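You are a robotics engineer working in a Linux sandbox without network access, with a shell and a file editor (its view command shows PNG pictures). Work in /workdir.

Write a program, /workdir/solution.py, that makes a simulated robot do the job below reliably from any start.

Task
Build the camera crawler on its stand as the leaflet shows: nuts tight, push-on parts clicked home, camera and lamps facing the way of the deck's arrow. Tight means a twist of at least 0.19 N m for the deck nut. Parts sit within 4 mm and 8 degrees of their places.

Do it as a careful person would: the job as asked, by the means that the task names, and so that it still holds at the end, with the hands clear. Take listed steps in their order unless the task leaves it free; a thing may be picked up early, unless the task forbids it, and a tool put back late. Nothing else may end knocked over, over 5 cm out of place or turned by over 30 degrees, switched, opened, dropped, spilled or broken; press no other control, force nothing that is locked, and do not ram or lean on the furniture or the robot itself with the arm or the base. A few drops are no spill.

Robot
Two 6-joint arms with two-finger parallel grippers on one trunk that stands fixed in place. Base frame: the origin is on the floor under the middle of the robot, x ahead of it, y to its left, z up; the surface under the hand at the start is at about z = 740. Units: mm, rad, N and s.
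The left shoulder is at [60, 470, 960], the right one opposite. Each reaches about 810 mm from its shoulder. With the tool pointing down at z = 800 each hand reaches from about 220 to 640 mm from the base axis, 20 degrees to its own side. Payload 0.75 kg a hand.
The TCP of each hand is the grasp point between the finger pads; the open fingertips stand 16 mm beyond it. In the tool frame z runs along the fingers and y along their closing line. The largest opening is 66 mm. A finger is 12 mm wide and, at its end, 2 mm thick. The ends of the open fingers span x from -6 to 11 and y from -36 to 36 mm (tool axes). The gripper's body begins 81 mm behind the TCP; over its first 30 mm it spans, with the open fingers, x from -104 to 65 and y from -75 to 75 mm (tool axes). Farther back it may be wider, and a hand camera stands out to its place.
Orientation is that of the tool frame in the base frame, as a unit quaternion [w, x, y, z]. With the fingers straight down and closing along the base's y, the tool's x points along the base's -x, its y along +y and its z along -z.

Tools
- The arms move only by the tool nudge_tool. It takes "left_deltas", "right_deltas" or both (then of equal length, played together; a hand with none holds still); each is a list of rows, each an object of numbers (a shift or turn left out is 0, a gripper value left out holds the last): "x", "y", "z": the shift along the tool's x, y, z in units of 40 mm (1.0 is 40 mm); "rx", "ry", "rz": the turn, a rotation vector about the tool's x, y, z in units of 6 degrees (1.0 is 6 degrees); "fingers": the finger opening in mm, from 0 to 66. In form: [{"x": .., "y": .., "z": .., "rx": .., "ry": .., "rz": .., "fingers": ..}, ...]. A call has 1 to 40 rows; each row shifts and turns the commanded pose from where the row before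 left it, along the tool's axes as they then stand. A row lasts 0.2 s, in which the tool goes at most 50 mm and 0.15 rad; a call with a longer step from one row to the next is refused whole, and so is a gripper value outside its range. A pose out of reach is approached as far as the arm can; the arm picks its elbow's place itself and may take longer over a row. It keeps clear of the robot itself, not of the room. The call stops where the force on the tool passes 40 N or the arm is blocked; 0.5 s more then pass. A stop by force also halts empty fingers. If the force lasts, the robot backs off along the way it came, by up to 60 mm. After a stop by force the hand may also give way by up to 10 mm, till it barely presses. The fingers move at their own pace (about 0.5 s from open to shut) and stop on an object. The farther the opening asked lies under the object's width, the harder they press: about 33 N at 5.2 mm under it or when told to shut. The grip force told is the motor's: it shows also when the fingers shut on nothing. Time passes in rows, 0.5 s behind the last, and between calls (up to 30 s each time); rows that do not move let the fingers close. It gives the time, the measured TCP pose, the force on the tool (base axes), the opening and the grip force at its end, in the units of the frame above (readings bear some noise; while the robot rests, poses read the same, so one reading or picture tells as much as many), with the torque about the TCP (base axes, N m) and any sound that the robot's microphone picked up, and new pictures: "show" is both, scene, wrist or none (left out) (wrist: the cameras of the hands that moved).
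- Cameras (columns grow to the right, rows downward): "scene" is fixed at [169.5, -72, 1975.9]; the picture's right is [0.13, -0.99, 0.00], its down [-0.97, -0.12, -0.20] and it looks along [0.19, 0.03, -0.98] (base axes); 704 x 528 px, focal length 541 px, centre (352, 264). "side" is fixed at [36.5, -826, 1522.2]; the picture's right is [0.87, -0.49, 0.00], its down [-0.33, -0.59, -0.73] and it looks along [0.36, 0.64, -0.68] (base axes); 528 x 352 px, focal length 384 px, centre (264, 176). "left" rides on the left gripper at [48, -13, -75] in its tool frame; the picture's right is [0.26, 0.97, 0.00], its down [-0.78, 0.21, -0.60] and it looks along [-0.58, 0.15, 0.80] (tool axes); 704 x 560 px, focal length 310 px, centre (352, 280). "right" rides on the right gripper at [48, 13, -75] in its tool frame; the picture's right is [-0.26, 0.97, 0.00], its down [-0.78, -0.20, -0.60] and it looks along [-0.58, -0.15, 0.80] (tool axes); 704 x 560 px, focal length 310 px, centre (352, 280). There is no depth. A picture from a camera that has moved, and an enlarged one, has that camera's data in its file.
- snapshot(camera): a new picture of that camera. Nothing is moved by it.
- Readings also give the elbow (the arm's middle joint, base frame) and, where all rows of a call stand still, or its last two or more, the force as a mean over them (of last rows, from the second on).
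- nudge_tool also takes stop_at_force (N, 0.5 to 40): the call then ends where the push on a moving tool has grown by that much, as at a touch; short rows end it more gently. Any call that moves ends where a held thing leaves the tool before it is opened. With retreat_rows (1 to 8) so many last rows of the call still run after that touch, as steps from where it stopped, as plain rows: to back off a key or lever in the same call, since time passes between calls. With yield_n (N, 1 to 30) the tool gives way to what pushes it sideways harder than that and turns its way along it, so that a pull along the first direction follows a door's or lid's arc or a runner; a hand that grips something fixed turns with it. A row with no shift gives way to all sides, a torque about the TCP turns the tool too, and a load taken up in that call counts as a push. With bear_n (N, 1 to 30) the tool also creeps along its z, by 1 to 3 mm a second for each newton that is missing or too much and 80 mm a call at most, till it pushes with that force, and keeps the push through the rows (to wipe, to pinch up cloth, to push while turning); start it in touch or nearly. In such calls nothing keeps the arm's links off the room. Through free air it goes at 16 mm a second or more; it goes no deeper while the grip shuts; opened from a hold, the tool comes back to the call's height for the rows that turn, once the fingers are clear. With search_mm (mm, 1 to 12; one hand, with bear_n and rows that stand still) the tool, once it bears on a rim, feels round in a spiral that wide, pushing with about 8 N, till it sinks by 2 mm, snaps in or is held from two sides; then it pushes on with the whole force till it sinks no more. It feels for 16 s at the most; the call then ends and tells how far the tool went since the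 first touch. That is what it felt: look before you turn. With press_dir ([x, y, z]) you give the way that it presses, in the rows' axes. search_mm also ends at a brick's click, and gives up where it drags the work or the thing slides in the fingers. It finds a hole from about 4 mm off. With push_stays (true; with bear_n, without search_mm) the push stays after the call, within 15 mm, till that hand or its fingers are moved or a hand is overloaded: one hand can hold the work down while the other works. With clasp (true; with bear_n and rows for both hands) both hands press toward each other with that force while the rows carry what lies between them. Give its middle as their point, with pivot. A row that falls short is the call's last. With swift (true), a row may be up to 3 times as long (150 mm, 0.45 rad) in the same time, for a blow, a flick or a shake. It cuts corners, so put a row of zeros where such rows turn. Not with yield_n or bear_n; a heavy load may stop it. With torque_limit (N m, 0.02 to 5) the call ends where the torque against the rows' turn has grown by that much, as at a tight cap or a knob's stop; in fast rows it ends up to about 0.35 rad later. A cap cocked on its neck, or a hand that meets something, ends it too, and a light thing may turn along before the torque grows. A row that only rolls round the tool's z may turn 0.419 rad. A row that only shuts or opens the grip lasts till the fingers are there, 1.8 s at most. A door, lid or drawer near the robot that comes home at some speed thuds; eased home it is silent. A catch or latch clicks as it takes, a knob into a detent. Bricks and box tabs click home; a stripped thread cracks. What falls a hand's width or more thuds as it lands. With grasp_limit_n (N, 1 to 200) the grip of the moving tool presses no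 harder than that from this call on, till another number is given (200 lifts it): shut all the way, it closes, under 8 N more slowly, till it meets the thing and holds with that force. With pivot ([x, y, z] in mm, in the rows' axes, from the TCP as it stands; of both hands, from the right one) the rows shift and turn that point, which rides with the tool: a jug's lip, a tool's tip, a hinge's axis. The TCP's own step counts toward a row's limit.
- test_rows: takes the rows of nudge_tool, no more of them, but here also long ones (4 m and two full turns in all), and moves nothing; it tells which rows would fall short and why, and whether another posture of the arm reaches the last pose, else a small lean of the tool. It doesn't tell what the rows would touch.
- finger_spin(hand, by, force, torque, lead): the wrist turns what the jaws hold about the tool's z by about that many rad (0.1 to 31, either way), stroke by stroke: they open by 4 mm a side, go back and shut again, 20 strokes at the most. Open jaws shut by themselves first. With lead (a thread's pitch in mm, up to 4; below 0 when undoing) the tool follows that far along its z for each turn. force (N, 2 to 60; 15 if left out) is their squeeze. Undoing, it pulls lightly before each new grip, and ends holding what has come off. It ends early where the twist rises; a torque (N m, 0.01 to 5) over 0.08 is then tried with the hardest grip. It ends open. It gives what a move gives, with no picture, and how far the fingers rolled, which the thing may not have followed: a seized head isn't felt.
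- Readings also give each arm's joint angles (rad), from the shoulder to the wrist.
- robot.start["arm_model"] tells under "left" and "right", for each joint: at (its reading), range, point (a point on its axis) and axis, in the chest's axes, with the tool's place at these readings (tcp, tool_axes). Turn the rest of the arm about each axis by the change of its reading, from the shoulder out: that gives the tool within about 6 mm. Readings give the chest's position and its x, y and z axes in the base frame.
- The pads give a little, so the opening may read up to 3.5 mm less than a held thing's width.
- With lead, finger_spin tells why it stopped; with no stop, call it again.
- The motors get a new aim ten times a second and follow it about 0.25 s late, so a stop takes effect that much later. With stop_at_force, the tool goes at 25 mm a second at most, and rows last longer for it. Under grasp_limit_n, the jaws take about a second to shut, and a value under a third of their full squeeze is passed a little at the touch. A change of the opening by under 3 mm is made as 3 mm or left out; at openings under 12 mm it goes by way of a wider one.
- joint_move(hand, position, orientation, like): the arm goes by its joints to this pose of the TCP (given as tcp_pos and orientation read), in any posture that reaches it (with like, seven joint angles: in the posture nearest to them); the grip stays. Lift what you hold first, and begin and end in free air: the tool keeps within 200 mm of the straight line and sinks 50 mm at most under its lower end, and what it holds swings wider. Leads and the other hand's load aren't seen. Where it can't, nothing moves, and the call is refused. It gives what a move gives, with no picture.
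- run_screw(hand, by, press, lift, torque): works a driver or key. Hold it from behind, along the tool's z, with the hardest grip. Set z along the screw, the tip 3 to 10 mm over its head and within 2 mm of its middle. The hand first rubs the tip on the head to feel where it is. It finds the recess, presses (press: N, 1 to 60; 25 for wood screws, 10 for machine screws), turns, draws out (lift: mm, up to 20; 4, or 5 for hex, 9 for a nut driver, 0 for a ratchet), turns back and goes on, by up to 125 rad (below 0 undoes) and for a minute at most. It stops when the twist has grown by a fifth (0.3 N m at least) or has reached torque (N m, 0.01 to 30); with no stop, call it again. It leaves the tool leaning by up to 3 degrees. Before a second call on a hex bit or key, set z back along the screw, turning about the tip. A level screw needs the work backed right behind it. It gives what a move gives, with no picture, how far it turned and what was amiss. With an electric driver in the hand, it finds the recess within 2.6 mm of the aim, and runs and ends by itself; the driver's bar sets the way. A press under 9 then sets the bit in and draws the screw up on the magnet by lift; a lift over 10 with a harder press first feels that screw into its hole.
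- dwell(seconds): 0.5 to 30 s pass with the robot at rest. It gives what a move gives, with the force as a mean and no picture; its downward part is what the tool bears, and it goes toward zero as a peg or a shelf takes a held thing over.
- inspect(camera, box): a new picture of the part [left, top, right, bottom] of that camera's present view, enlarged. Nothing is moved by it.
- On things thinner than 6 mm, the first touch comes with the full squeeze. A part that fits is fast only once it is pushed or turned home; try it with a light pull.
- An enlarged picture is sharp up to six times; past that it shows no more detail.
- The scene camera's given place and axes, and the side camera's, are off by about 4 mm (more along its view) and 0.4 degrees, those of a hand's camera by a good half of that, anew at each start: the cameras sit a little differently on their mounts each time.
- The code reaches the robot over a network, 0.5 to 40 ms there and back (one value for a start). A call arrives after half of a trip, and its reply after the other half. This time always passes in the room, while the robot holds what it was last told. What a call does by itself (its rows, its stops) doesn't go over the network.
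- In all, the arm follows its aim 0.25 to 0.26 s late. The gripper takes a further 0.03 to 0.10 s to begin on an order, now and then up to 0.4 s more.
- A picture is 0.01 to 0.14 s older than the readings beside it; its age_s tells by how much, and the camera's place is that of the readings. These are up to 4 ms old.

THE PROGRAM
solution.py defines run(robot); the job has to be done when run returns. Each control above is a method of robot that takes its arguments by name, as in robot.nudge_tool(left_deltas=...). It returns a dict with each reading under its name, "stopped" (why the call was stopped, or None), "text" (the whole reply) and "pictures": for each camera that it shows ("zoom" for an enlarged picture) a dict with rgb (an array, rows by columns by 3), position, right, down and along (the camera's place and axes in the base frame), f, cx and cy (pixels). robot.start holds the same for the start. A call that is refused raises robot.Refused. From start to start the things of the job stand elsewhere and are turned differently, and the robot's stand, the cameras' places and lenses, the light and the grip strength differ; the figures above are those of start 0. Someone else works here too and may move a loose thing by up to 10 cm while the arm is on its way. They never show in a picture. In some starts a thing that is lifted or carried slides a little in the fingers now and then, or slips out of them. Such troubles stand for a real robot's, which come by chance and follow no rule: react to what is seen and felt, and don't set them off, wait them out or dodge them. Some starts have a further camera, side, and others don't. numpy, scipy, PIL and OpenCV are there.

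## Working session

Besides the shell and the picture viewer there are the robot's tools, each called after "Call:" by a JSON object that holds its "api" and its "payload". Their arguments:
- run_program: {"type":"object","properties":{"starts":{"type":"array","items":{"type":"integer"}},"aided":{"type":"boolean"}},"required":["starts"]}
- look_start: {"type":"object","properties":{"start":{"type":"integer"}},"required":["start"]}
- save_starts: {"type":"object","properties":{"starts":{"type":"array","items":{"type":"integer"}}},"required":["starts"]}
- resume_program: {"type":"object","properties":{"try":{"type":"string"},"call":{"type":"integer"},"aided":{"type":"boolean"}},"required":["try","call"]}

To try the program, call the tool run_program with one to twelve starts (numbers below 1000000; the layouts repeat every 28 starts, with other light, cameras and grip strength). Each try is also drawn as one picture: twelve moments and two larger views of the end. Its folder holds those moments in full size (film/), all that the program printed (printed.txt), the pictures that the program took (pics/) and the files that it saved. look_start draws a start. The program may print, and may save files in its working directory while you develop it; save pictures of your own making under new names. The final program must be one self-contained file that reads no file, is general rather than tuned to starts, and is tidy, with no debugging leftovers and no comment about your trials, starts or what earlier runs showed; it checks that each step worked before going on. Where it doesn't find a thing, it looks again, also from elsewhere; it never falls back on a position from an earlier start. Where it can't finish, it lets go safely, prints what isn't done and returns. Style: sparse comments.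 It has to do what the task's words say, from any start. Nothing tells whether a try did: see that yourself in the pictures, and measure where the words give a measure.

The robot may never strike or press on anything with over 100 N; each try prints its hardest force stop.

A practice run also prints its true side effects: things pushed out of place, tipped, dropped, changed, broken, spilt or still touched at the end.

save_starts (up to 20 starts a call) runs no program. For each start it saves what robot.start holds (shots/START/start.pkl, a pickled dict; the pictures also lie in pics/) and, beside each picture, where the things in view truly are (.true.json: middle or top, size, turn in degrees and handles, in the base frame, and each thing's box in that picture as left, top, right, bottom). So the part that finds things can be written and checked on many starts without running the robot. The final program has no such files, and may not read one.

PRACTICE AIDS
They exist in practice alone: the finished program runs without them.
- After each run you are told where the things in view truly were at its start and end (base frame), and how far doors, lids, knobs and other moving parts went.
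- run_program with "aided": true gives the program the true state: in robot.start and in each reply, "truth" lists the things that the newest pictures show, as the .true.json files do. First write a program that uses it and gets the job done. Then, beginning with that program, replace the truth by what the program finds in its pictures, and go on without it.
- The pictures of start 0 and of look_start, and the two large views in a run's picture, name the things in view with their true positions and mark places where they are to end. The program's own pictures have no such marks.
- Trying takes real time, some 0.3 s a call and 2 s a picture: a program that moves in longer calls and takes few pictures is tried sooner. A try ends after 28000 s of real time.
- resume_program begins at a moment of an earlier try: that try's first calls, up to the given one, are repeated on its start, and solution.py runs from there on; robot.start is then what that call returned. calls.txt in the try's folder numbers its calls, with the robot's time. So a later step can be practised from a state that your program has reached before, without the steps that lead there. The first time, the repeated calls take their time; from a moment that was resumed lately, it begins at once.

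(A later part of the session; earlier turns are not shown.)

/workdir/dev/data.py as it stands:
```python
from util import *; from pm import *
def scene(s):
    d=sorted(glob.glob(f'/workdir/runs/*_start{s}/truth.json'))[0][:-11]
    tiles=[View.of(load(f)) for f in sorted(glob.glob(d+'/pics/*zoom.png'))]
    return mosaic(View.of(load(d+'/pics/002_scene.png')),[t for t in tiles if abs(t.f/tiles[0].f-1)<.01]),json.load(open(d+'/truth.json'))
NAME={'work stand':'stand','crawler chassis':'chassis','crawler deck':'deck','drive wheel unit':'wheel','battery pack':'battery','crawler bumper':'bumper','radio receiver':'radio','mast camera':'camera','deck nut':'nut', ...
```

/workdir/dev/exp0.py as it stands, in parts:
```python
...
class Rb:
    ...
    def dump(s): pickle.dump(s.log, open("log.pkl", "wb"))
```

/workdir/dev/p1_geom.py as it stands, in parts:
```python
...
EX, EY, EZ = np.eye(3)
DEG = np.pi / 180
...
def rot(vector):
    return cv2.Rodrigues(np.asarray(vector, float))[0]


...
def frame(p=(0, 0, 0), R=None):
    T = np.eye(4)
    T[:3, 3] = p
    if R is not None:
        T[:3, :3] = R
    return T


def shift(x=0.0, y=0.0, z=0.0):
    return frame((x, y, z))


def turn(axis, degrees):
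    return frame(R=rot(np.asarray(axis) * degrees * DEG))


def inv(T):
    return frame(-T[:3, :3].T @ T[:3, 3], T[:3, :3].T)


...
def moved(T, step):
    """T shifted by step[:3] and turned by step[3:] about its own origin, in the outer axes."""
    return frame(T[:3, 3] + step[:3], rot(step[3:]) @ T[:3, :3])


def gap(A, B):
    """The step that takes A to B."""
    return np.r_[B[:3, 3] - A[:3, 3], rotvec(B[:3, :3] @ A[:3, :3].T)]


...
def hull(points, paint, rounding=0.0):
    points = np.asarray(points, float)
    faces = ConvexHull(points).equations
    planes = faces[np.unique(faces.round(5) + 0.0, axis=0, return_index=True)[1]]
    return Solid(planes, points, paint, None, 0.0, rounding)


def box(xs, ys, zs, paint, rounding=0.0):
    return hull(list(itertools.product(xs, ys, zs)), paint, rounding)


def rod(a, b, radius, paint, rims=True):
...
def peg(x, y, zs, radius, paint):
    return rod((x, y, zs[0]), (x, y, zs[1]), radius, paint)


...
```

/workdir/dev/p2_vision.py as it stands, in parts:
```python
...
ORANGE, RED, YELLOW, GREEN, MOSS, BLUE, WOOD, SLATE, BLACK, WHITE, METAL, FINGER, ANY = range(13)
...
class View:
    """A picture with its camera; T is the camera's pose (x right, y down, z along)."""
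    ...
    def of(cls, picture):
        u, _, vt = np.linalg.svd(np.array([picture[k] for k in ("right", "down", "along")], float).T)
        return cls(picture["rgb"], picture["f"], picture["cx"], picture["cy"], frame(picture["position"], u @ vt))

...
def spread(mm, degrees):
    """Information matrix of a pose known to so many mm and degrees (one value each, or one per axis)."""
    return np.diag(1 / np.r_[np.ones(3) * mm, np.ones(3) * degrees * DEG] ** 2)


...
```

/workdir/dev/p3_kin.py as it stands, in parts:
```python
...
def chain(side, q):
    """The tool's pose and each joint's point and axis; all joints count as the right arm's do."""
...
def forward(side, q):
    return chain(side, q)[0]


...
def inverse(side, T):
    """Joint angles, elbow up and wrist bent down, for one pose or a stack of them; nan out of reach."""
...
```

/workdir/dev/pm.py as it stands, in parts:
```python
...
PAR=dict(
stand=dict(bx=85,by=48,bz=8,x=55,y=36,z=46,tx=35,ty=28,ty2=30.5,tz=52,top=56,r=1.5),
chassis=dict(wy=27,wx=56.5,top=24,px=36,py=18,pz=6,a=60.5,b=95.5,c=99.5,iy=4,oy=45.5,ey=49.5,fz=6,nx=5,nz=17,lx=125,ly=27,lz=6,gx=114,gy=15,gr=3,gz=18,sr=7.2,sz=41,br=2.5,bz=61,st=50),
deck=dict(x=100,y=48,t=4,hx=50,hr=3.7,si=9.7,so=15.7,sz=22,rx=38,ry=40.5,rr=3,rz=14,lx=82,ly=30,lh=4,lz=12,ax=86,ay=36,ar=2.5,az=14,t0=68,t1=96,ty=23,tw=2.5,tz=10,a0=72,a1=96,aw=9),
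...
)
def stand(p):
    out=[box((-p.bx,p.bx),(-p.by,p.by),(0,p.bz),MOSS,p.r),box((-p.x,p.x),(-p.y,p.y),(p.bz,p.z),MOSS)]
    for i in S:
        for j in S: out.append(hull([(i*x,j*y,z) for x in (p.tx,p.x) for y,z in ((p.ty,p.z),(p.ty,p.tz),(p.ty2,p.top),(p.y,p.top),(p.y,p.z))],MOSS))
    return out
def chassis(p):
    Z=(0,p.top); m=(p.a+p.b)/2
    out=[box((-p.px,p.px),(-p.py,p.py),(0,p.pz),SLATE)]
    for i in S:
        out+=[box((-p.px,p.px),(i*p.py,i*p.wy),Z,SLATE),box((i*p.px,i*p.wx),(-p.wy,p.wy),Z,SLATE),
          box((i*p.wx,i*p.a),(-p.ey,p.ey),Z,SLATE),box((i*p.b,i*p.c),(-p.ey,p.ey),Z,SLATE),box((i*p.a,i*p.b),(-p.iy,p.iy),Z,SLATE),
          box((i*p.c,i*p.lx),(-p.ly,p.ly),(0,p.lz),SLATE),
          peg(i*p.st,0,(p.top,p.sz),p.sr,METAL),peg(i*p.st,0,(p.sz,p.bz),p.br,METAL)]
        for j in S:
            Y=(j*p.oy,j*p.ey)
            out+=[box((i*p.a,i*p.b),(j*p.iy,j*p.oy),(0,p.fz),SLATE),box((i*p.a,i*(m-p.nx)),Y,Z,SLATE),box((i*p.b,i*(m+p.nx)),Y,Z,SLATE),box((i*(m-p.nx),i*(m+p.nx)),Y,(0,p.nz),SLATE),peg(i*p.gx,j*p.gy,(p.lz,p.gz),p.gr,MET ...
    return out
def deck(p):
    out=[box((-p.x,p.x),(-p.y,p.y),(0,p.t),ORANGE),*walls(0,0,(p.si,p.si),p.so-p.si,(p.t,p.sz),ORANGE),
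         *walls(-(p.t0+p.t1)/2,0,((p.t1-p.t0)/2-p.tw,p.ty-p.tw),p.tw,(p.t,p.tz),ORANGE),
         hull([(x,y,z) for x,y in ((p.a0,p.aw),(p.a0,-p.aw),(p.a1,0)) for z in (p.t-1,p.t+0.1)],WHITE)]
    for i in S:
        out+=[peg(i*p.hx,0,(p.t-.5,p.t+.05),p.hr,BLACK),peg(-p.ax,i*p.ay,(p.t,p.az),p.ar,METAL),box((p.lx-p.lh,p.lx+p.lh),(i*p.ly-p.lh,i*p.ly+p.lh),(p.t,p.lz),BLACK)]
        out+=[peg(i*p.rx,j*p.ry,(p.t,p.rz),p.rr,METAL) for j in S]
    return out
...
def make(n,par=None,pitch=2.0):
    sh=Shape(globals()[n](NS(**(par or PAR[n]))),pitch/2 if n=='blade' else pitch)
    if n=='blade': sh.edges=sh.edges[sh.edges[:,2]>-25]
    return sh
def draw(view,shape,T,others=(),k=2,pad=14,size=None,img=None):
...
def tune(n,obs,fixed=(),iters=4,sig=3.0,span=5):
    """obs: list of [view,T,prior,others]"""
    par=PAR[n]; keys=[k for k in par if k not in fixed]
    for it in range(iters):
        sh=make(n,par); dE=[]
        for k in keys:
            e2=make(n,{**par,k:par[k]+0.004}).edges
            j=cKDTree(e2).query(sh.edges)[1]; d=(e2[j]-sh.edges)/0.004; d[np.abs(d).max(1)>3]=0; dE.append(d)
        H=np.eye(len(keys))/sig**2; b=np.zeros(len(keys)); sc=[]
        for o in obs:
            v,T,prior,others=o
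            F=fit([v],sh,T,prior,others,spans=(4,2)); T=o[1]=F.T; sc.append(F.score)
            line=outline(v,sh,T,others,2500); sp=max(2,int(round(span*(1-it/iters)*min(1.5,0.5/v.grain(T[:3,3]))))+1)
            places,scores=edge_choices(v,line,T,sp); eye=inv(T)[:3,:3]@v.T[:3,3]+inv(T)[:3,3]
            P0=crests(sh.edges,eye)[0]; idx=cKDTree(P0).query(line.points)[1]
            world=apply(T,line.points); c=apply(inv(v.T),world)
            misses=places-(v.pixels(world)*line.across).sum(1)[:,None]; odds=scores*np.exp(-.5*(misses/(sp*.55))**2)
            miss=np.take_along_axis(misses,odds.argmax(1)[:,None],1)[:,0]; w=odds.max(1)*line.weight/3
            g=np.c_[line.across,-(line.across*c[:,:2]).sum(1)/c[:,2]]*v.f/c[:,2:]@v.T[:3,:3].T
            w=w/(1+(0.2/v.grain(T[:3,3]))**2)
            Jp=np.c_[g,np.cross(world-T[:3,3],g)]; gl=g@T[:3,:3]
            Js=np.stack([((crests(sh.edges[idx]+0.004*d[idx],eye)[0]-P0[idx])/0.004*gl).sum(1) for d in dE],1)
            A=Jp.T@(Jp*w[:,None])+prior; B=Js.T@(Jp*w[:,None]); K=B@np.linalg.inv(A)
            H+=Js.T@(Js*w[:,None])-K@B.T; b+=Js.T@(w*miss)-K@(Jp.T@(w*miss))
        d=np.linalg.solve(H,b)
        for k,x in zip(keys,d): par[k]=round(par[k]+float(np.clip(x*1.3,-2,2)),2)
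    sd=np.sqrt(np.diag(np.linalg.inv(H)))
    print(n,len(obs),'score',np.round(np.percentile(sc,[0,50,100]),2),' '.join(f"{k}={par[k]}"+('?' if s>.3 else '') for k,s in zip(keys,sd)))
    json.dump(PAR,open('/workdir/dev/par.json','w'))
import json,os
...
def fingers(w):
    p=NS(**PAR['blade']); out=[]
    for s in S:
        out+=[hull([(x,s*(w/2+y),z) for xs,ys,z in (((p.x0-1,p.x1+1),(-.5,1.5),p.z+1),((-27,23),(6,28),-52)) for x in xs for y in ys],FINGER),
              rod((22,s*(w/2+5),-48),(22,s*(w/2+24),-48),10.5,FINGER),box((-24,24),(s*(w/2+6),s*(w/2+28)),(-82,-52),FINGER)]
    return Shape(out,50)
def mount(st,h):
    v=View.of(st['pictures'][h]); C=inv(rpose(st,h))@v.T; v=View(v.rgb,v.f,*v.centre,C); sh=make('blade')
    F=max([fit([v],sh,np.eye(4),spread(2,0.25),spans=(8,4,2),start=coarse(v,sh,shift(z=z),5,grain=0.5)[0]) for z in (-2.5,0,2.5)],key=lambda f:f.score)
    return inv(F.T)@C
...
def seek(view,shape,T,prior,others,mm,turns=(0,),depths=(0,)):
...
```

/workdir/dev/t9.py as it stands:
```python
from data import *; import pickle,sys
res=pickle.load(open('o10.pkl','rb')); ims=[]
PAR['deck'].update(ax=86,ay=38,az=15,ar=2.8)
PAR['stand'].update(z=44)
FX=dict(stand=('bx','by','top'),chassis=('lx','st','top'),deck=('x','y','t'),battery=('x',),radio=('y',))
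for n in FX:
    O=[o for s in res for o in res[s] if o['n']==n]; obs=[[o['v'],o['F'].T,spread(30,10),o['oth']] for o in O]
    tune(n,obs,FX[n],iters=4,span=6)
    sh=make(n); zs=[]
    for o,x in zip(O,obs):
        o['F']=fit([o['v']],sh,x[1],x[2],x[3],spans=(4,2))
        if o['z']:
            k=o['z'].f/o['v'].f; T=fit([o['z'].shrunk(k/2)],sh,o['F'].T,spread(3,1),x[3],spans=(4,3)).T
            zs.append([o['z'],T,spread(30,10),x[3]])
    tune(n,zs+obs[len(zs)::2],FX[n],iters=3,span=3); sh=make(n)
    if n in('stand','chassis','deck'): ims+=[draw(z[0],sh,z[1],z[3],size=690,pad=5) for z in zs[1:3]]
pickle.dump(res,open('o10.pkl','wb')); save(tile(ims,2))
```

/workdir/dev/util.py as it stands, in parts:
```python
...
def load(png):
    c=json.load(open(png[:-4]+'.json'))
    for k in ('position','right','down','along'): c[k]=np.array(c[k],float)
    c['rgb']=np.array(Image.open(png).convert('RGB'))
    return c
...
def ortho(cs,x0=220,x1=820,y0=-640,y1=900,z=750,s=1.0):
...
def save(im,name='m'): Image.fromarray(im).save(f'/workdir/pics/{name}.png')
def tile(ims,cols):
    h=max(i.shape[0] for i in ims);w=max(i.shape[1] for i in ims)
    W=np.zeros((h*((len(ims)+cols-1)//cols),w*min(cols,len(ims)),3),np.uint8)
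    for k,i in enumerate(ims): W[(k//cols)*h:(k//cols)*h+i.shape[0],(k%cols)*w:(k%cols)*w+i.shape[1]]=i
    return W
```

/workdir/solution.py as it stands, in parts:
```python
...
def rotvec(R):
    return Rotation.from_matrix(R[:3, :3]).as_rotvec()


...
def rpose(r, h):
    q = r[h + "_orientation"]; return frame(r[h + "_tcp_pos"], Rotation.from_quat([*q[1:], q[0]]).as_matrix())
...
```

View /workdir/pics/m.png

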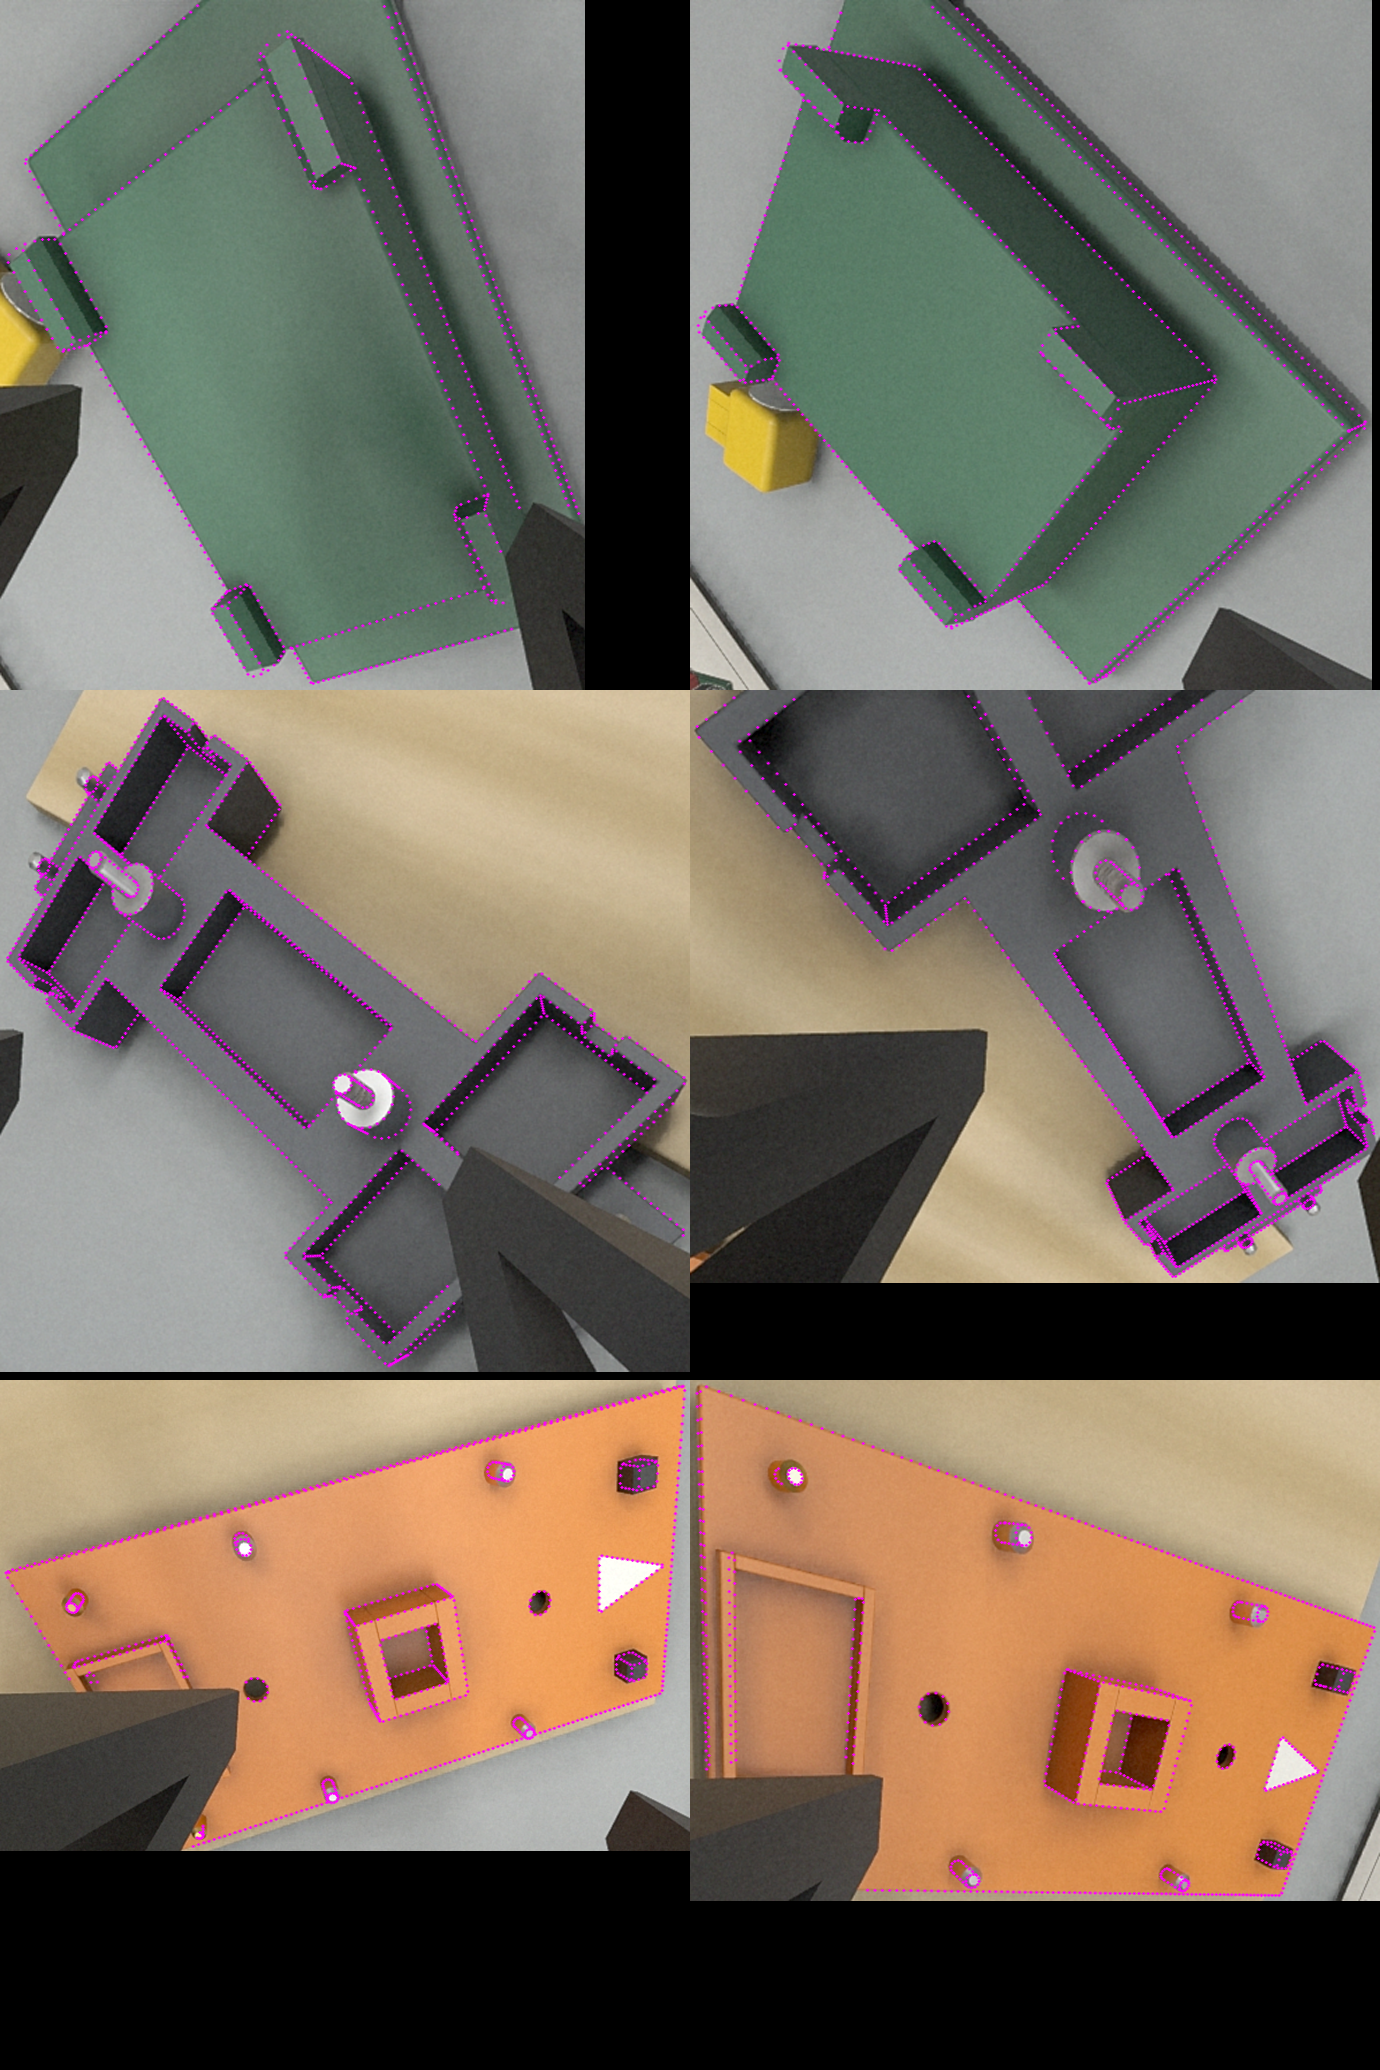

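```bash
cd /workdir/dev; python - <<'E'
import json,re
s=open('pm.py').read()
s=s.replace("""out.append(hull([(i*x,j*y,z) for x in (p.tx,p.x) for y,z in ((p.ty,p.z),(p.ty,p.tz),(p.ty2,p.top),(p.y,p.top),(p.y,p.z))],MOSS))""",
"""out.append(hull([(i*x,j*y,z) for z,X,Y in ((p.z,p.x,p.ty),(p.tz,p.x,p.ty),(p.top,p.x2,p.ty2)) for x in (p.tx,X) for y in (Y,p.y)],MOSS))""")
s=s.replace("top=56,r=1.5)","top=56,r=1.5,x2=52.5)")
s=s.replace("def stand(p):","""def pin(x,y,z0,z1,r,tip,paint=METAL): return [rod((x,y,z0),(x,y,z1-1.5),r,paint,False),peg(x,y,(z1-.9,z1),tip,paint)]
def stand(p):""")
s=s.replace("peg(i*p.st,0,(p.sz,p.bz),p.br,METAL)]","*pin(i*p.st,0,p.sz,p.bz,p.br,p.bt)]").replace("peg(i*p.gx,j*p.gy,(p.lz,p.gz),p.gr,METAL)]","*pin(i*p.gx,j*p.gy,p.lz,p.gz,p.gr,p.gt)]").replace("bz=61,st=50)","bz=61,st=50,bt=2,gt=2)")
s=s.replace("peg(-p.ax,i*p.ay,(p.t,p.az),p.ar,METAL),box((p.lx-p.lh,p.lx+p.lh),(i*p.ly-p.lh,i*p.ly+p.lh),(p.t,p.lz),BLACK)]","*pin(-p.ax,i*p.ay,p.t,p.az,p.ar,p.at),hull([(p.lx+a*h,i*p.ly+b*h,z) for h,z in ((p.lh,p.t),(p.lh,p.lz-p.lc),(p.lt,p.lz)) for a in S for b in S],BLACK)]")
s=s.replace("out+=[peg(i*p.rx,j*p.ry,(p.t,p.rz),p.rr,METAL) for j in S]","out+=[x for j in S for x in pin(i*p.rx,j*p.ry,p.t,p.rz,p.rr,p.rt)]").replace("aw=9)","aw=9,at=1.3,rt=1.9,lt=2.8,lc=2.5)")
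open('pm.py','w').write(s)
P=json.load(open('par.json'))
P['stand'].update(bz=10,r=1.5,z=46,x=55,y=36,tx=34,ty=28.7,ty2=31.3,tz=52)
P['chassis'].update(gz=22,gr=3,br=2.5,bz=60.5)
P['deck'].update(rr=3,ar=2.6,lh=4,lz=15,rz=15,az=15)
P['battery'].update(y=17.5,z=13.3,r=2); P['radio'].update(x=12,z=12,r=2)
json.dump(P,open('par.json','w'))
E
sed -i "s/^PAR.*//; s/,battery=('x',),radio=('y',)//; s/stand=('bx','by','top')/stand=('bx','by','top','r')/; s/deck=('x','y','t')/deck=('x','y','t','rr','ar')/" t9.py; python t9.py
cat > t10.py <<'E'
from data import *; import pickle,sys
from scipy.optimize import least_squares
res=pickle.load(open('o10.pkl','rb')); names=['deck','chassis','stand']
def loads(q):
    T,p,a=chain('left',q); out=[]
    m=[((p[1]+p[2])/2,0.8,2),((p[2]+p[3])/2,0.75,4),(p[3]+T[:3,2]*90,1.0,6)]
    return np.array([sum(np.cross(c-p[j],-EZ*9.81*k)@a[j] for c,k,n in m if j<n)/1000 for j in range(6)])
for s,O in res.items():
  O=[o for o in O if o['n'] in names]
  for o in O: o['q']=inverse('left',o['H']); o['g']=loads(o['q'])
  for mode in ('off','off+sag','off+sag+tool','all'):
    def f(x,show=False):
        out=[]; objs={n:moved([o for o in O if o['n']==n][0]['T0'],x[6*i:6*i+6]*[1,1,1,DEG,DEG,DEG]) for i,n in enumerate(names)}
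        for o in O:
            true=objs[o['n']]@inv(o['F'].T)@o['H']
            pred=forward('left',o['q']+x[18:24]/1e3+('sag' in mode or mode=='all')*x[24:30]/1e3*o['g'])
            if mode in('off+sag+tool','all'): pred=pred@frame(x[30:33],rot(x[33:36]*DEG))
            if mode=='all': pred=moved(pred,np.r_[x[36:39],x[39:42]*DEG])
            out.append(gap(pred,true)/[1,1,1,DEG,DEG,DEG])
        if show: return np.array(out)
        return np.r_[(np.array(out)*[1,1,1,3,3,3]).ravel(),x[:18]/([.5,.5,.5,.02,.02,.5]+[1,1,1,2,2,1]+[.5,.5,.5,.02,.02,.5]),x[18:30]/50,x[30:]/5]
    r=least_squares(f,np.zeros(42),loss='soft_l1'); e=f(r.x,True)
    print(s,mode,'mad',np.median(np.abs(e),0)*1.48,'off',r.x[18:24].round(0),'sag',r.x[24:30].round(1),'tool',r.x[30:36].round(1),r.x[36:].round(1))
E
python t10.py
```

```text
stand 24 score [0.55 0.61 0.75] bz=11.89 x=55.13 y=35.81 z=45.45 tx=34.13 ty=28.77 ty2=30.98 tz=51.78? x2=53.62
stand 16 score [0.54 0.58 0.73] bz=11.83 x=55.21 y=35.91 z=45.36 tx=34.15 ty=28.84 ty2=31.02 tz=51.99 x2=53.73
chassis 30 score [0.74 0.79 0.81] wy=28.03 wx=56.13 px=35.66 py=18.13 pz=12.57 a=60.5 b=95.54 c=99.91 iy=4.46 oy=45.5 ey=49.38 fz=8.57 nx=4.63 nz=15.27 ly=26.01 lz=7.95 gx=112.88 gy=15.84 gr=2.74 gz=23.16 sr=7.32 sz=42.0 br=2.82 bz=59.38 bt=2.01 gt=1.59
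chassis 20 score [0.72 0.79 0.81] wy=28.01 wx=56.14 px=35.68 py=18.14 pz=12.36 a=60.44 b=95.56 c=99.89 iy=4.43 oy=45.53 ey=49.39 fz=8.38 nx=4.61 nz=15.22 ly=26.0 lz=7.93 gx=112.86 gy=15.93 gr=2.76 gz=23.24 sr=7.31 sz=41.92 br=2.92 bz=59.54 bt=1.86 gt=1.71
deck 36 score [0.45 0.64 0.71] hx=50.11? hr=3.75 si=9.38 so=15.33 sz=21.83 rx=38.16 ry=40.15 rz=15.34 lx=82.47 ly=30.13 lh=4.03 lz=14.92 ax=86.13 ay=38.9? az=15.58? t0=68.26 t1=95.71 ty=23.01 tw=2.49 tz=9.86 a0=72.15 a1=97.59? aw=9.46 at=0.14 rt=1.25 lt=2.76 lc=2.56?
deck 24 score [0.52 0.64 0.7 ] hx=50.14? hr=3.84 si=9.41 so=15.32 sz=21.88 rx=38.16 ry=40.13 rz=15.14 lx=82.46 ly=30.15 lh=3.94 lz=15.03 ax=85.87 ay=40.39? az=14.78? t0=68.34 t1=95.69 ty=22.94 tw=2.39 tz=9.87 a0=72.23 a1=97.15? aw=9.33 at=-0.14? rt=1.47 lt=2.7 lc=1.72
4 off mad [1.3  2.28 0.92 0.19 0.08 0.1 ] off [ 16. -11.  13. -43. -11. -30.] sag [0. 0. 0. 0. 0. 0.] tool [0. 0. 0. 0. 0. 0.] [0. 0. 0. 0. 0. 0.]
4 off+sag mad [1.14 2.17 1.   0.15 0.09 0.08] off [ 16. -14.  24. -43. -11. -30.] sag [-0.   0.4 -3.1 -4.4  4.7  0. ] tool [0. 0. 0. 0. 0. 0.] [0. 0. 0. 0. 0. 0.]
4 off+sag+tool mad [0.28 0.38 0.25 0.19 0.14 0.03] off [ 16. -10.  10. -44. -12.  -7.] sag [-0.   0.3  0.7 -3.2 -0.8  0. ] tool [-2.4 -0.5 -1.6 -0.   0.1 -1.3] [0. 0. 0. 0. 0. 0.]
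4 all mad [0.16 0.36 0.27 0.16 0.08 0.05] off [ 14.  -4.  12. -46. -10.  -8.] sag [-0.  -0.  -0.9 -3.4 -0.7  0. ] tool [-2.5 -0.5 -1.5  0.   0.2 -1.4] [-0.3  1.6  0.6  0.1 -0.3 -0.1]
7 off mad [3.13 1.38 1.24 0.36 0.18 0.08] off [  1.  -2.  -2. -20.  -5.  -6.] sag [0. 0. 0. 0. 0. 0.] tool [0. 0. 0. 0. 0. 0.] [0. 0. 0. 0. 0. 0.]
7 off+sag mad [2.85 1.25 0.98 0.35 0.17 0.1 ] off [  1.   2.   7. -21.  -4.  -5.] sag [ 0.  -0.4 -2.7  5.2 -2.6  0. ] tool [0. 0. 0. 0. 0. 0.] [0. 0. 0. 0. 0. 0.]
7 off+sag+tool mad [0.4  0.46 0.43 0.21 0.14 0.05] off [  2.  -1.  -4. -19.  -4.  -2.] sag [ 0.  -0.1  0.6  4.5 -1.7 -0. ] tool [-0.  -2.8  0.2 -0.1 -0.2 -0.3] [0. 0. 0. 0. 0. 0.]
7 all mad [0.27 0.19 0.51 0.16 0.11 0.05] off [  4.   4. -11. -15.  -1.  -2.] sag [ 0.  -0.3 -0.2  0.8 -0.3 -0. ] tool [-0.1 -2.9  0.2 -0.1 -0.2 -0.3] [-3.5 -0.1 -1.7 -0.2  0.2  0.1]
9 off mad [0.63 1.39 0.43 0.36 0.13 0.06] off [ -7.  -9.  11.  24. -10.  12.] sag [0. 0. 0. 0. 0. 0.] tool [0. 0. 0. 0. 0. 0.] [0. 0. 0. 0. 0. 0.]
9 off+sag mad [0.6  1.29 0.4  0.39 0.11 0.04] off [ -7. -13.   8.  24. -11.  10.] sag [0.  0.5 0.8 6.2 7.6 0. ] tool [0. 0. 0. 0. 0. 0.] [0. 0. 0. 0. 0. 0.]
9 off+sag+tool mad [0.46 0.37 0.44 0.19 0.12 0.06] off [-8. -3. -4. 26. -9.  3.] sag [ 0.   0.2  2.6 -3.2  2.7 -0. ] tool [ 0.9 -0.  -3.2  0.1 -0.1  0.6] [0. 0. 0. 0. 0. 0.]
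9 all mad [0.3  0.27 0.43 0.17 0.08 0.04] off [-6.  8. -5. 22. -8.  3.] sag [-0.  -0.5  1.5 -2.7 -1.2 -0. ] tool [ 0.7 -0.1 -2.4  0.1 -0.1  0.5] [-1.8 -0.2  2.1  0.3 -0.2 -0.2]
```

```bash
cd /workdir/dev; for s in 4 7 9; do ls -l --time-style=full-iso ../runs/010_start$s/ | awk '{print $7,$9}' | tr '\n' ' '; echo;  ls -l --time-style=full-iso ../runs/010_start$s/pics | awk '{print $7,$9}' | sed -n '2p;$p'; done; ls -l --time-style=full-iso ../solution.py
cat > t11.py <<'E'
from data import *; import pickle,sys
res=pickle.load(open('o10.pkl','rb'))
for s,O in res.items():
    A=[];B=[];D=[]
    for o in O:
        r=o['r']; q=np.array(r['left_joint angles'])[[0,1,3,4,5,6]]*[-1,1,1,-1,1,-1]
        C=inv(rpose(r,'left'))@o['v'].T; A.append(np.r_[C[:3,3],rotvec(C)/DEG])
        C=inv(forward('left',q))@o['v'].T; B.append(np.r_[C[:3,3],rotvec(C)/DEG])
        D.append(np.r_[o['v'].T[:3,3]-rpose(r,'left')[:3,3],rpose(r,'left')[:3,:3].ravel()])
    print(s,np.mean(A,0),np.std(A,0)); print(s,np.mean(B,0),np.std(B,0))
    D=np.array(D); M=np.concatenate([np.c_[d[3:].reshape(3,3),np.eye(3)] for d in D]); x,*_=np.linalg.lstsq(M,D[:,:3].ravel(),rcond=None); print(x,(M@x-D[:,:3].ravel()).std())
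    print(np.array([(inverse('left',o['cmd'])-inverse('left',rpose(o['r'],'left')))*1e3 for o in O[:8]]).round(0))
E
python t11.py
```

```text
  00:00:00.000000000 calls.txt 17:23:47.029094585 film 00:00:00.000000000 film.png 17:23:38.693094234 log.pkl 17:23:38.318691809 pics 17:20:36.511028770 printed.txt 17:20:36.108337612 solution.py 
00:00:00.000000000 000_left.json
00:00:00.000000000 326_zoom.png
  00:00:00.000000000 calls.txt 17:21:43.673089382 film 00:00:00.000000000 film.png 17:21:38.785089176 log.pkl 17:21:38.722848367 pics 17:20:36.781086561 printed.txt 17:20:36.425011908 solution.py 
00:00:00.000000000 000_left.json
00:00:00.000000000 116_left.png
  00:00:00.000000000 calls.txt 17:21:42.017089313 film 00:00:00.000000000 film.png 17:21:36.913089097 log.pkl 17:21:36.797089092 pics 17:20:37.097616919 printed.txt 17:20:36.757645746 solution.py 
00:00:00.000000000 000_left.json
00:00:00.000000000 116_left.png
-rw-r--r-- 1 agent agent 26468 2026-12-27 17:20:12.777226734 +0000 ../solution.py
4 [ 47.56 -12.49 -74.52 -31.16 -23.95  72.39] [0.6  0.56 0.25 0.06 0.07 0.06]
4 [ 47.53 -12.51 -74.44 -31.19 -23.99  72.33] [0.57 0.63 0.38 0.07 0.07 0.06]
[ 47.62 -12.62 -74.84   0.78   0.32  -0.21] 0.17413342817206034
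[[ -2.   6. -12.  16.  -7. -15.]
 [ -5.   3.  14.  16. -10. -10.]
 [ -2.  10.   5.   8.  -3.  -4.]
 [ -2.  10. -10.  22.   4. -11.]
 [ -4.   5.  12.  16.  -8.  -9.]
 [  1.   8.  -4.  18.  -2.  -1.]
 [  3.   7.   3.  16. -11.  -5.]
 [ -2.   3.  -0.  15.   6.  -0.]]
7 [ 47.92 -12.38 -74.89 -31.18 -23.96  72.44] [0.86 0.74 0.37 0.05 0.05 0.03]
7 [ 47.95 -12.39 -74.77 -31.19 -23.99  72.4 ] [0.88 0.79 0.46 0.06 0.06 0.05]
[ 47.73 -12.67 -75.02  -0.2    1.09  -0.49] 0.17112539030107593
[[ -3.  -1.  -8.  16. -10. -14.]
 [ -5.   5.   9.  15.  -8.  -8.]
 [ -6.  10.   8.  17.  -4. -16.]
 [  3.   2.   8.  13.  -4.  -2.]
 [ -7.   2.  14.  13.  -7. -10.]
 [  1.  10.  -7.  15.   1.   1.]
 [  7.   4.   5.  16.  -9.  -0.]
 [ -3.  -0.  12.  10.  -7.  -1.]]
9 [ 47.46 -12.92 -74.34 -31.16 -24.02  72.39] [0.65 0.44 0.26 0.12 0.09 0.05]
9 [ 47.5  -12.88 -74.3  -31.21 -24.03  72.36] [0.64 0.53 0.35 0.14 0.09 0.07]
[ 47.63 -12.66 -74.97   0.44  -0.84  -0.4 ] 0.18427304561089014
[[  0.   2. -11.  15. -12. -14.]
 [ -7.   3.  11.  21.  -6. -16.]
 [ -4.  10.   3.  14.   6. -15.]
 [  0.   6.   2.  20.  -5. -14.]
 [ -6.   6.   6.  16.  -1. -12.]
 [  5.   6.   7.   1.   2.  17.]
 [  2.   8.  -1.  11.  -2.  -3.]
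 [  3.   3.   5.  27. -11. -16.]]
```

```bash
cd /workdir/dev
cat > t12.py <<'E'
from data import *; import pickle,sys
sc=pickle.load(open('obs_scene.pkl','rb')); fg=fingers(66); ims=[]
out,st=pickle.load(open(f'../runs/010_start4/log.pkl','rb')); C=mount(st,'right')
PAR['lamp'].update(s=8,z0=12,z1=36,x0=-13,x1=13,y=13,lr=10,lx=14.5,lz=24,r=2)
def at(n,p,R): return shift(*p)@R@shift(*-make(n).middle)
H0=dict(wheel=[at('wheel',(366,-119,768),turn(EZ,17)@turn(EX,25))],nut=[at('nut',(377,-280,761.5),np.eye(4))],bumper=[at('bumper',(340,-366,759),turn(EZ,a)) for a in (-96,-6)],
 bar=[at('bar',(513,-405,799),turn(EZ,-1))],camera=[at('camera',(584,-488,760),turn(EZ,-139+a)@turn(EX,b)) for a in (0,180) for b in (90,-90)],
 lamp=[at('lamp',(322,-277,762),turn(EZ,a)@turn(EX,b)) for a in range(0,360,20) for b in (90,-90)])
res={}
for n in H0:
    sh=make(n); hyp=H0[n]; res[n]=[]
    for h,m,cmd,r,z in out:
        if m!=n: continue
        v=View.of(r['pictures'][h]); oth=[(fg,v.T@inv(C))]; z=View.of(z)
        F=max((seek(v,sh,T,spread(10,4),oth,16,(0,),(-5,5) if len(hyp)<5 else (0,)) for T in hyp),key=lambda f:f.score)
        if len(hyp)>1: hyp=[F.T,F.T@turn(EZ,180)] if n=='lamp' else [F.T]
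        F=seek(z,sh,F.T,spread(10,4),oth,2); res[n].append([z,F.T,spread(10,4),oth]); print(n,round(F.score,2),end=' ')
FX=dict(wheel=('R',),nut=('z1','R'),bumper=('y',),bar=('x',),camera=('z1','y'),lamp=('y',))
print()
for n in res:
    tune(n,res[n],FX[n],iters=4,span=8); sh=make(n); ims+=[draw(z[0],sh,z[1],z[3],size=345,pad=8) for z in (res[n][1:3] if n!='wheel' else res[n][:4]) ]
pickle.dump(res,open('o10r.pkl','wb')); save(tile(ims,4))
E
time python t12.py
```

```text
wheel 0.41 wheel 0.51 wheel 0.45 wheel 0.49 wheel 0.48 wheel 0.36 wheel 0.47 nut 0.56 nut 0.49 nut 0.53 nut 0.74 bumper 0.79 bumper 0.7 bumper 0.77 bumper 0.73 bar 0.77 bar 0.35 bar 0.36 bar 0.36 bar 0.29 bar 0.23 camera 0.55 camera 0.54 camera 0.59 camera 0.53 camera 0.59 camera 0.61 lamp 0.25 lamp 0.24 lamp 0.25 lamp 0.22 lamp 0.34 lamp 0.3 lamp 0.34 lamp 0.25 
wheel 7 score [0.36 0.51 0.56] x=16.24 y=19.41 z=15.46 t0=30.52 t1=49.62 hr=21.63 hy=51.75 lx=12.06 l0=-16.29 l1=7.66? ar=1.46? cr=4.5?
nut 4 score [0.61 0.69 0.83] z0=11.28? r=9.22? h=3.29
bumper 4 score [0.74 0.77 0.79] x=10.92 z=19.03? hy=14.87? hr=2.67? r=0.5?
bar 6 score [0.38 0.49 0.72] r=4.95 R=6.92 fz=11.6? z=88.71? b=16.67?
camera 6 score [0.63 0.73 0.77] p=9.07 z0=45.87 x0=-26.09 x1=22.06 lr=12.96 lx=33.72 lz=64.0 r=3.39
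lamp 8 score [0.14 0.23 0.35] s=8.21? z0=12.11? z1=34.77? x0=-11.34? x1=13.36? lr=9.26? lx=14.33? lz=24.78? r=1.1? h=4.53?
real	0m10.869s
user	0m10.457s
sys	0m0.590s
```

View /workdir/pics/m.png

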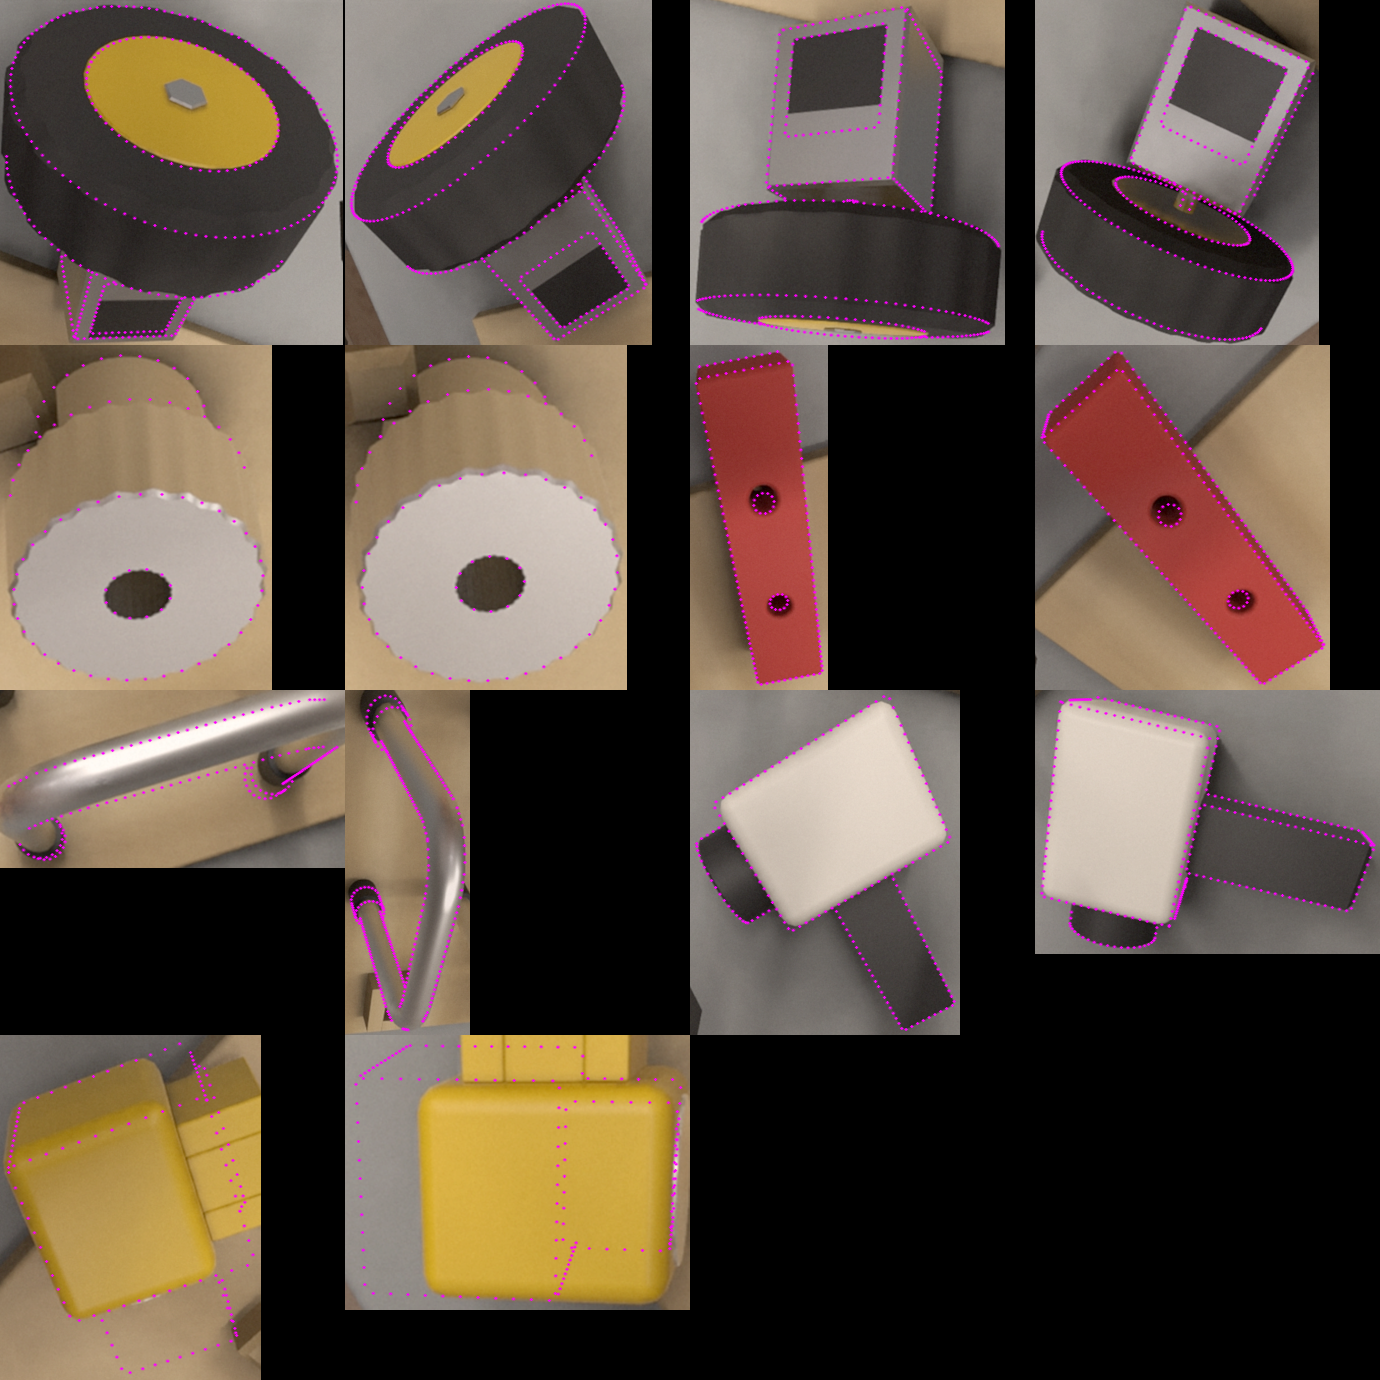

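```bash
cd /workdir/dev; cat >> data.py <<'E'
def pic(v): return dict(rgb=v.rgb,f=v.f,cx=v.centre[0],cy=v.centre[1],position=v.T[:3,3],right=v.T[:3,0],down=v.T[:3,1],along=v.T[:3,2])
E
python - <<'E'
from data import *
v,tr=scene(4); print({NAME[t['name']]:t['size'] for t in tr}); ims=[]
def crop(v,x,y,z,r=35):
    im=ortho([pic(v)],x-r,x+r,y-r,y+r,z,r/170)
    for k in range(-30,31,10): u=int(170-k*170/r); cv2.line(im,(u,0),(u,340),(0,255,255),1) if 0 else cv2.line(im,(u,0),(u,8),(255,0,0)); cv2.line(im,(0,u),(8,u),(255,0,0))
    return im
ims+=[crop(v,594,-30,760),crop(v,320,-275,770)]
out,st=pickle.load(open(f'../runs/010_start4/log.pkl','rb'))
z=[o for o in out if o[1]=='lamp']
for o in z[2:3]: print(o[4]['f'],o[4]['position']); ims.append(cv2.resize(o[4]['rgb'],(428,340)))
for f in sorted(glob.glob('../runs/007_start4/pics/*right.png'))[15:16]: ims.append(cv2.resize(load(f)['rgb'],(428,340))); print(f)
save(tile(ims,4))
E
```

```text
{'stand': [170.0, 96.0, 56.0], 'chassis': [250.0, 99.0, 61.0], 'wheel': [76.0, 72.0, 76.0], 'battery': [70.0, 35.0, 27.0], 'bumper': [22.0, 90.0, 20.0], 'deck': [200.0, 96.0, 22.0], 'bar': [90.0, 14.0, 99.0], 'radio': [24.0, 40.0, 24.0], 'camera': [60.0, 40.0, 82.0], 'nut': [25.0, 25.0, 25.0]}
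1028.3 [ 360.5 -268.8  915.7]
../runs/007_start4/pics/106_right.png
```

View /workdir/pics/m.png

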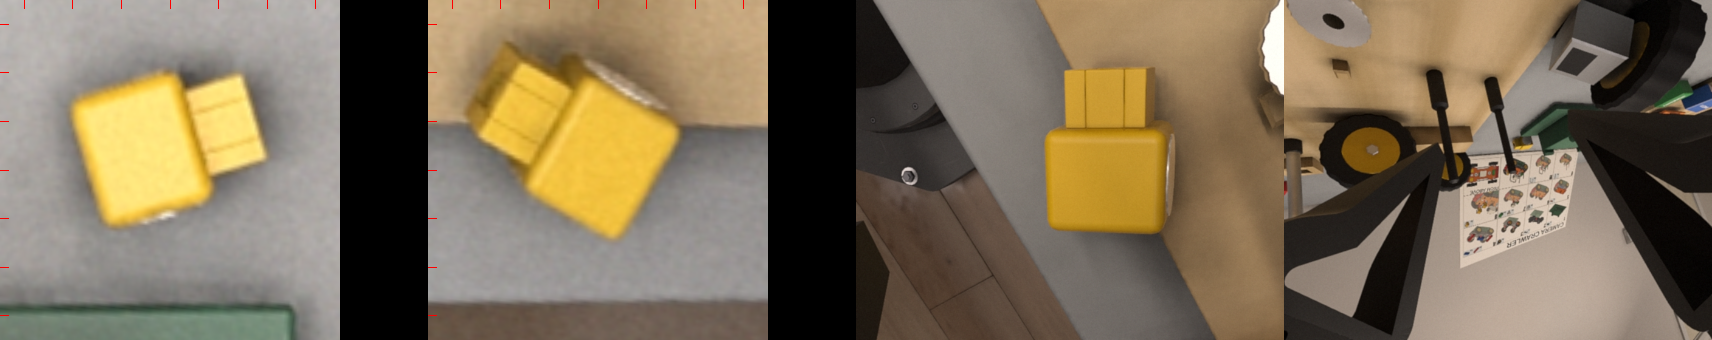

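```bash
cd /workdir/dev; python - <<'E'
s=open('t12.py').read()
s=s.replace("PAR['lamp'].update(s=8,z0=12,z1=36,x0=-13,x1=13,y=13,lr=10,lx=14.5,lz=24,r=2)","""PAR['lamp'].update(s=9,z0=12.5,z1=36.5,x0=-14,x1=14,y=13,lr=10,lx=15.5,lz=24.5,r=2)
PAR['wheel'].update(x=17,y=20,z=16,R=37.6,t0=30.5,t1=50,hr=22,hy=51.5,l1=2,l0=-17,ar=2)
PAR['bumper'].update(z=20,hy=16,hr=3.6,r=0); PAR['bar'].update(r=5.2,z=93.7,fz=12,R=7)""")
s=s.replace("[at('lamp',(322,-277,762),turn(EZ,a)@turn(EX,b)) for a in range(0,360,20) for b in (90,-90)]","[at('lamp',(322,-272,762),turn(EZ,-33)@turn(EX,90))]")
s=s.replace("F=max((seek(v,sh,T,spread(10,4),oth,16,(0,),(-5,5) if len(hyp)<5 else (0,))","F=max((seek(v,sh,T,spread(10,3),oth,20,(-3,3),(-8,0,8))")
s=s.replace("wheel=('R',)","wheel=('x',)").replace("bumper=('y',)","bumper=('y','z','r')").replace("lamp=('y',)","lamp=('x1','h')").replace("(res[n][1:3] if n!='wheel' else res[n][:4])","(res[n][2:4] if n=='wheel' else res[n][:3] if n in('bar','lamp') else [])")
open('t12.py','w').write(s)
E
python t12.py
```

```text
wheel 0.51 wheel 0.64 wheel 0.52 wheel 0.56 wheel 0.56 wheel 0.48 wheel 0.57 nut 0.69 nut 0.65 nut 0.67 nut 0.85 bumper 0.77 bumper 0.74 bumper 0.62 bumper 0.77 bar 0.62 bar 0.36 bar 0.55 bar 0.47 bar 0.44 bar 0.32 camera 0.69 camera 0.77 camera 0.75 camera 0.69 camera 0.74 camera 0.77 lamp 0.51 lamp 0.61 lamp 0.59 lamp 0.46 lamp 0.66 lamp 0.49 lamp 0.66 lamp 0.48 
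wheel 7 score [0.4  0.56 0.61] y=19.96 z=15.97 R=38.37 t0=31.52 t1=51.68 hr=22.06 hy=53.97 lx=12.26 l0=-16.76 l1=1.91 ar=1.19? cr=4.5?
nut 4 score [0.63 0.67 0.84] z0=11.17? r=9.11 h=3.29
bumper 4 score [0.74 0.77 0.78] x=10.93 hy=14.93? hr=2.66?
bar 6 score [0.37 0.5  0.72] r=4.89 R=6.81 fz=13.6? z=90.77? b=16.31?
camera 6 score [0.69 0.74 0.77] p=9.07 z0=45.77 x0=-26.25 x1=22.24 lr=12.95 lx=33.56 lz=63.95 r=3.94
lamp 8 score [0.49 0.59 0.78] s=8.95 z0=12.18 z1=36.05 x0=-13.89 y=11.64? lr=9.21? lx=14.52 lz=23.82? r=2.58?
```

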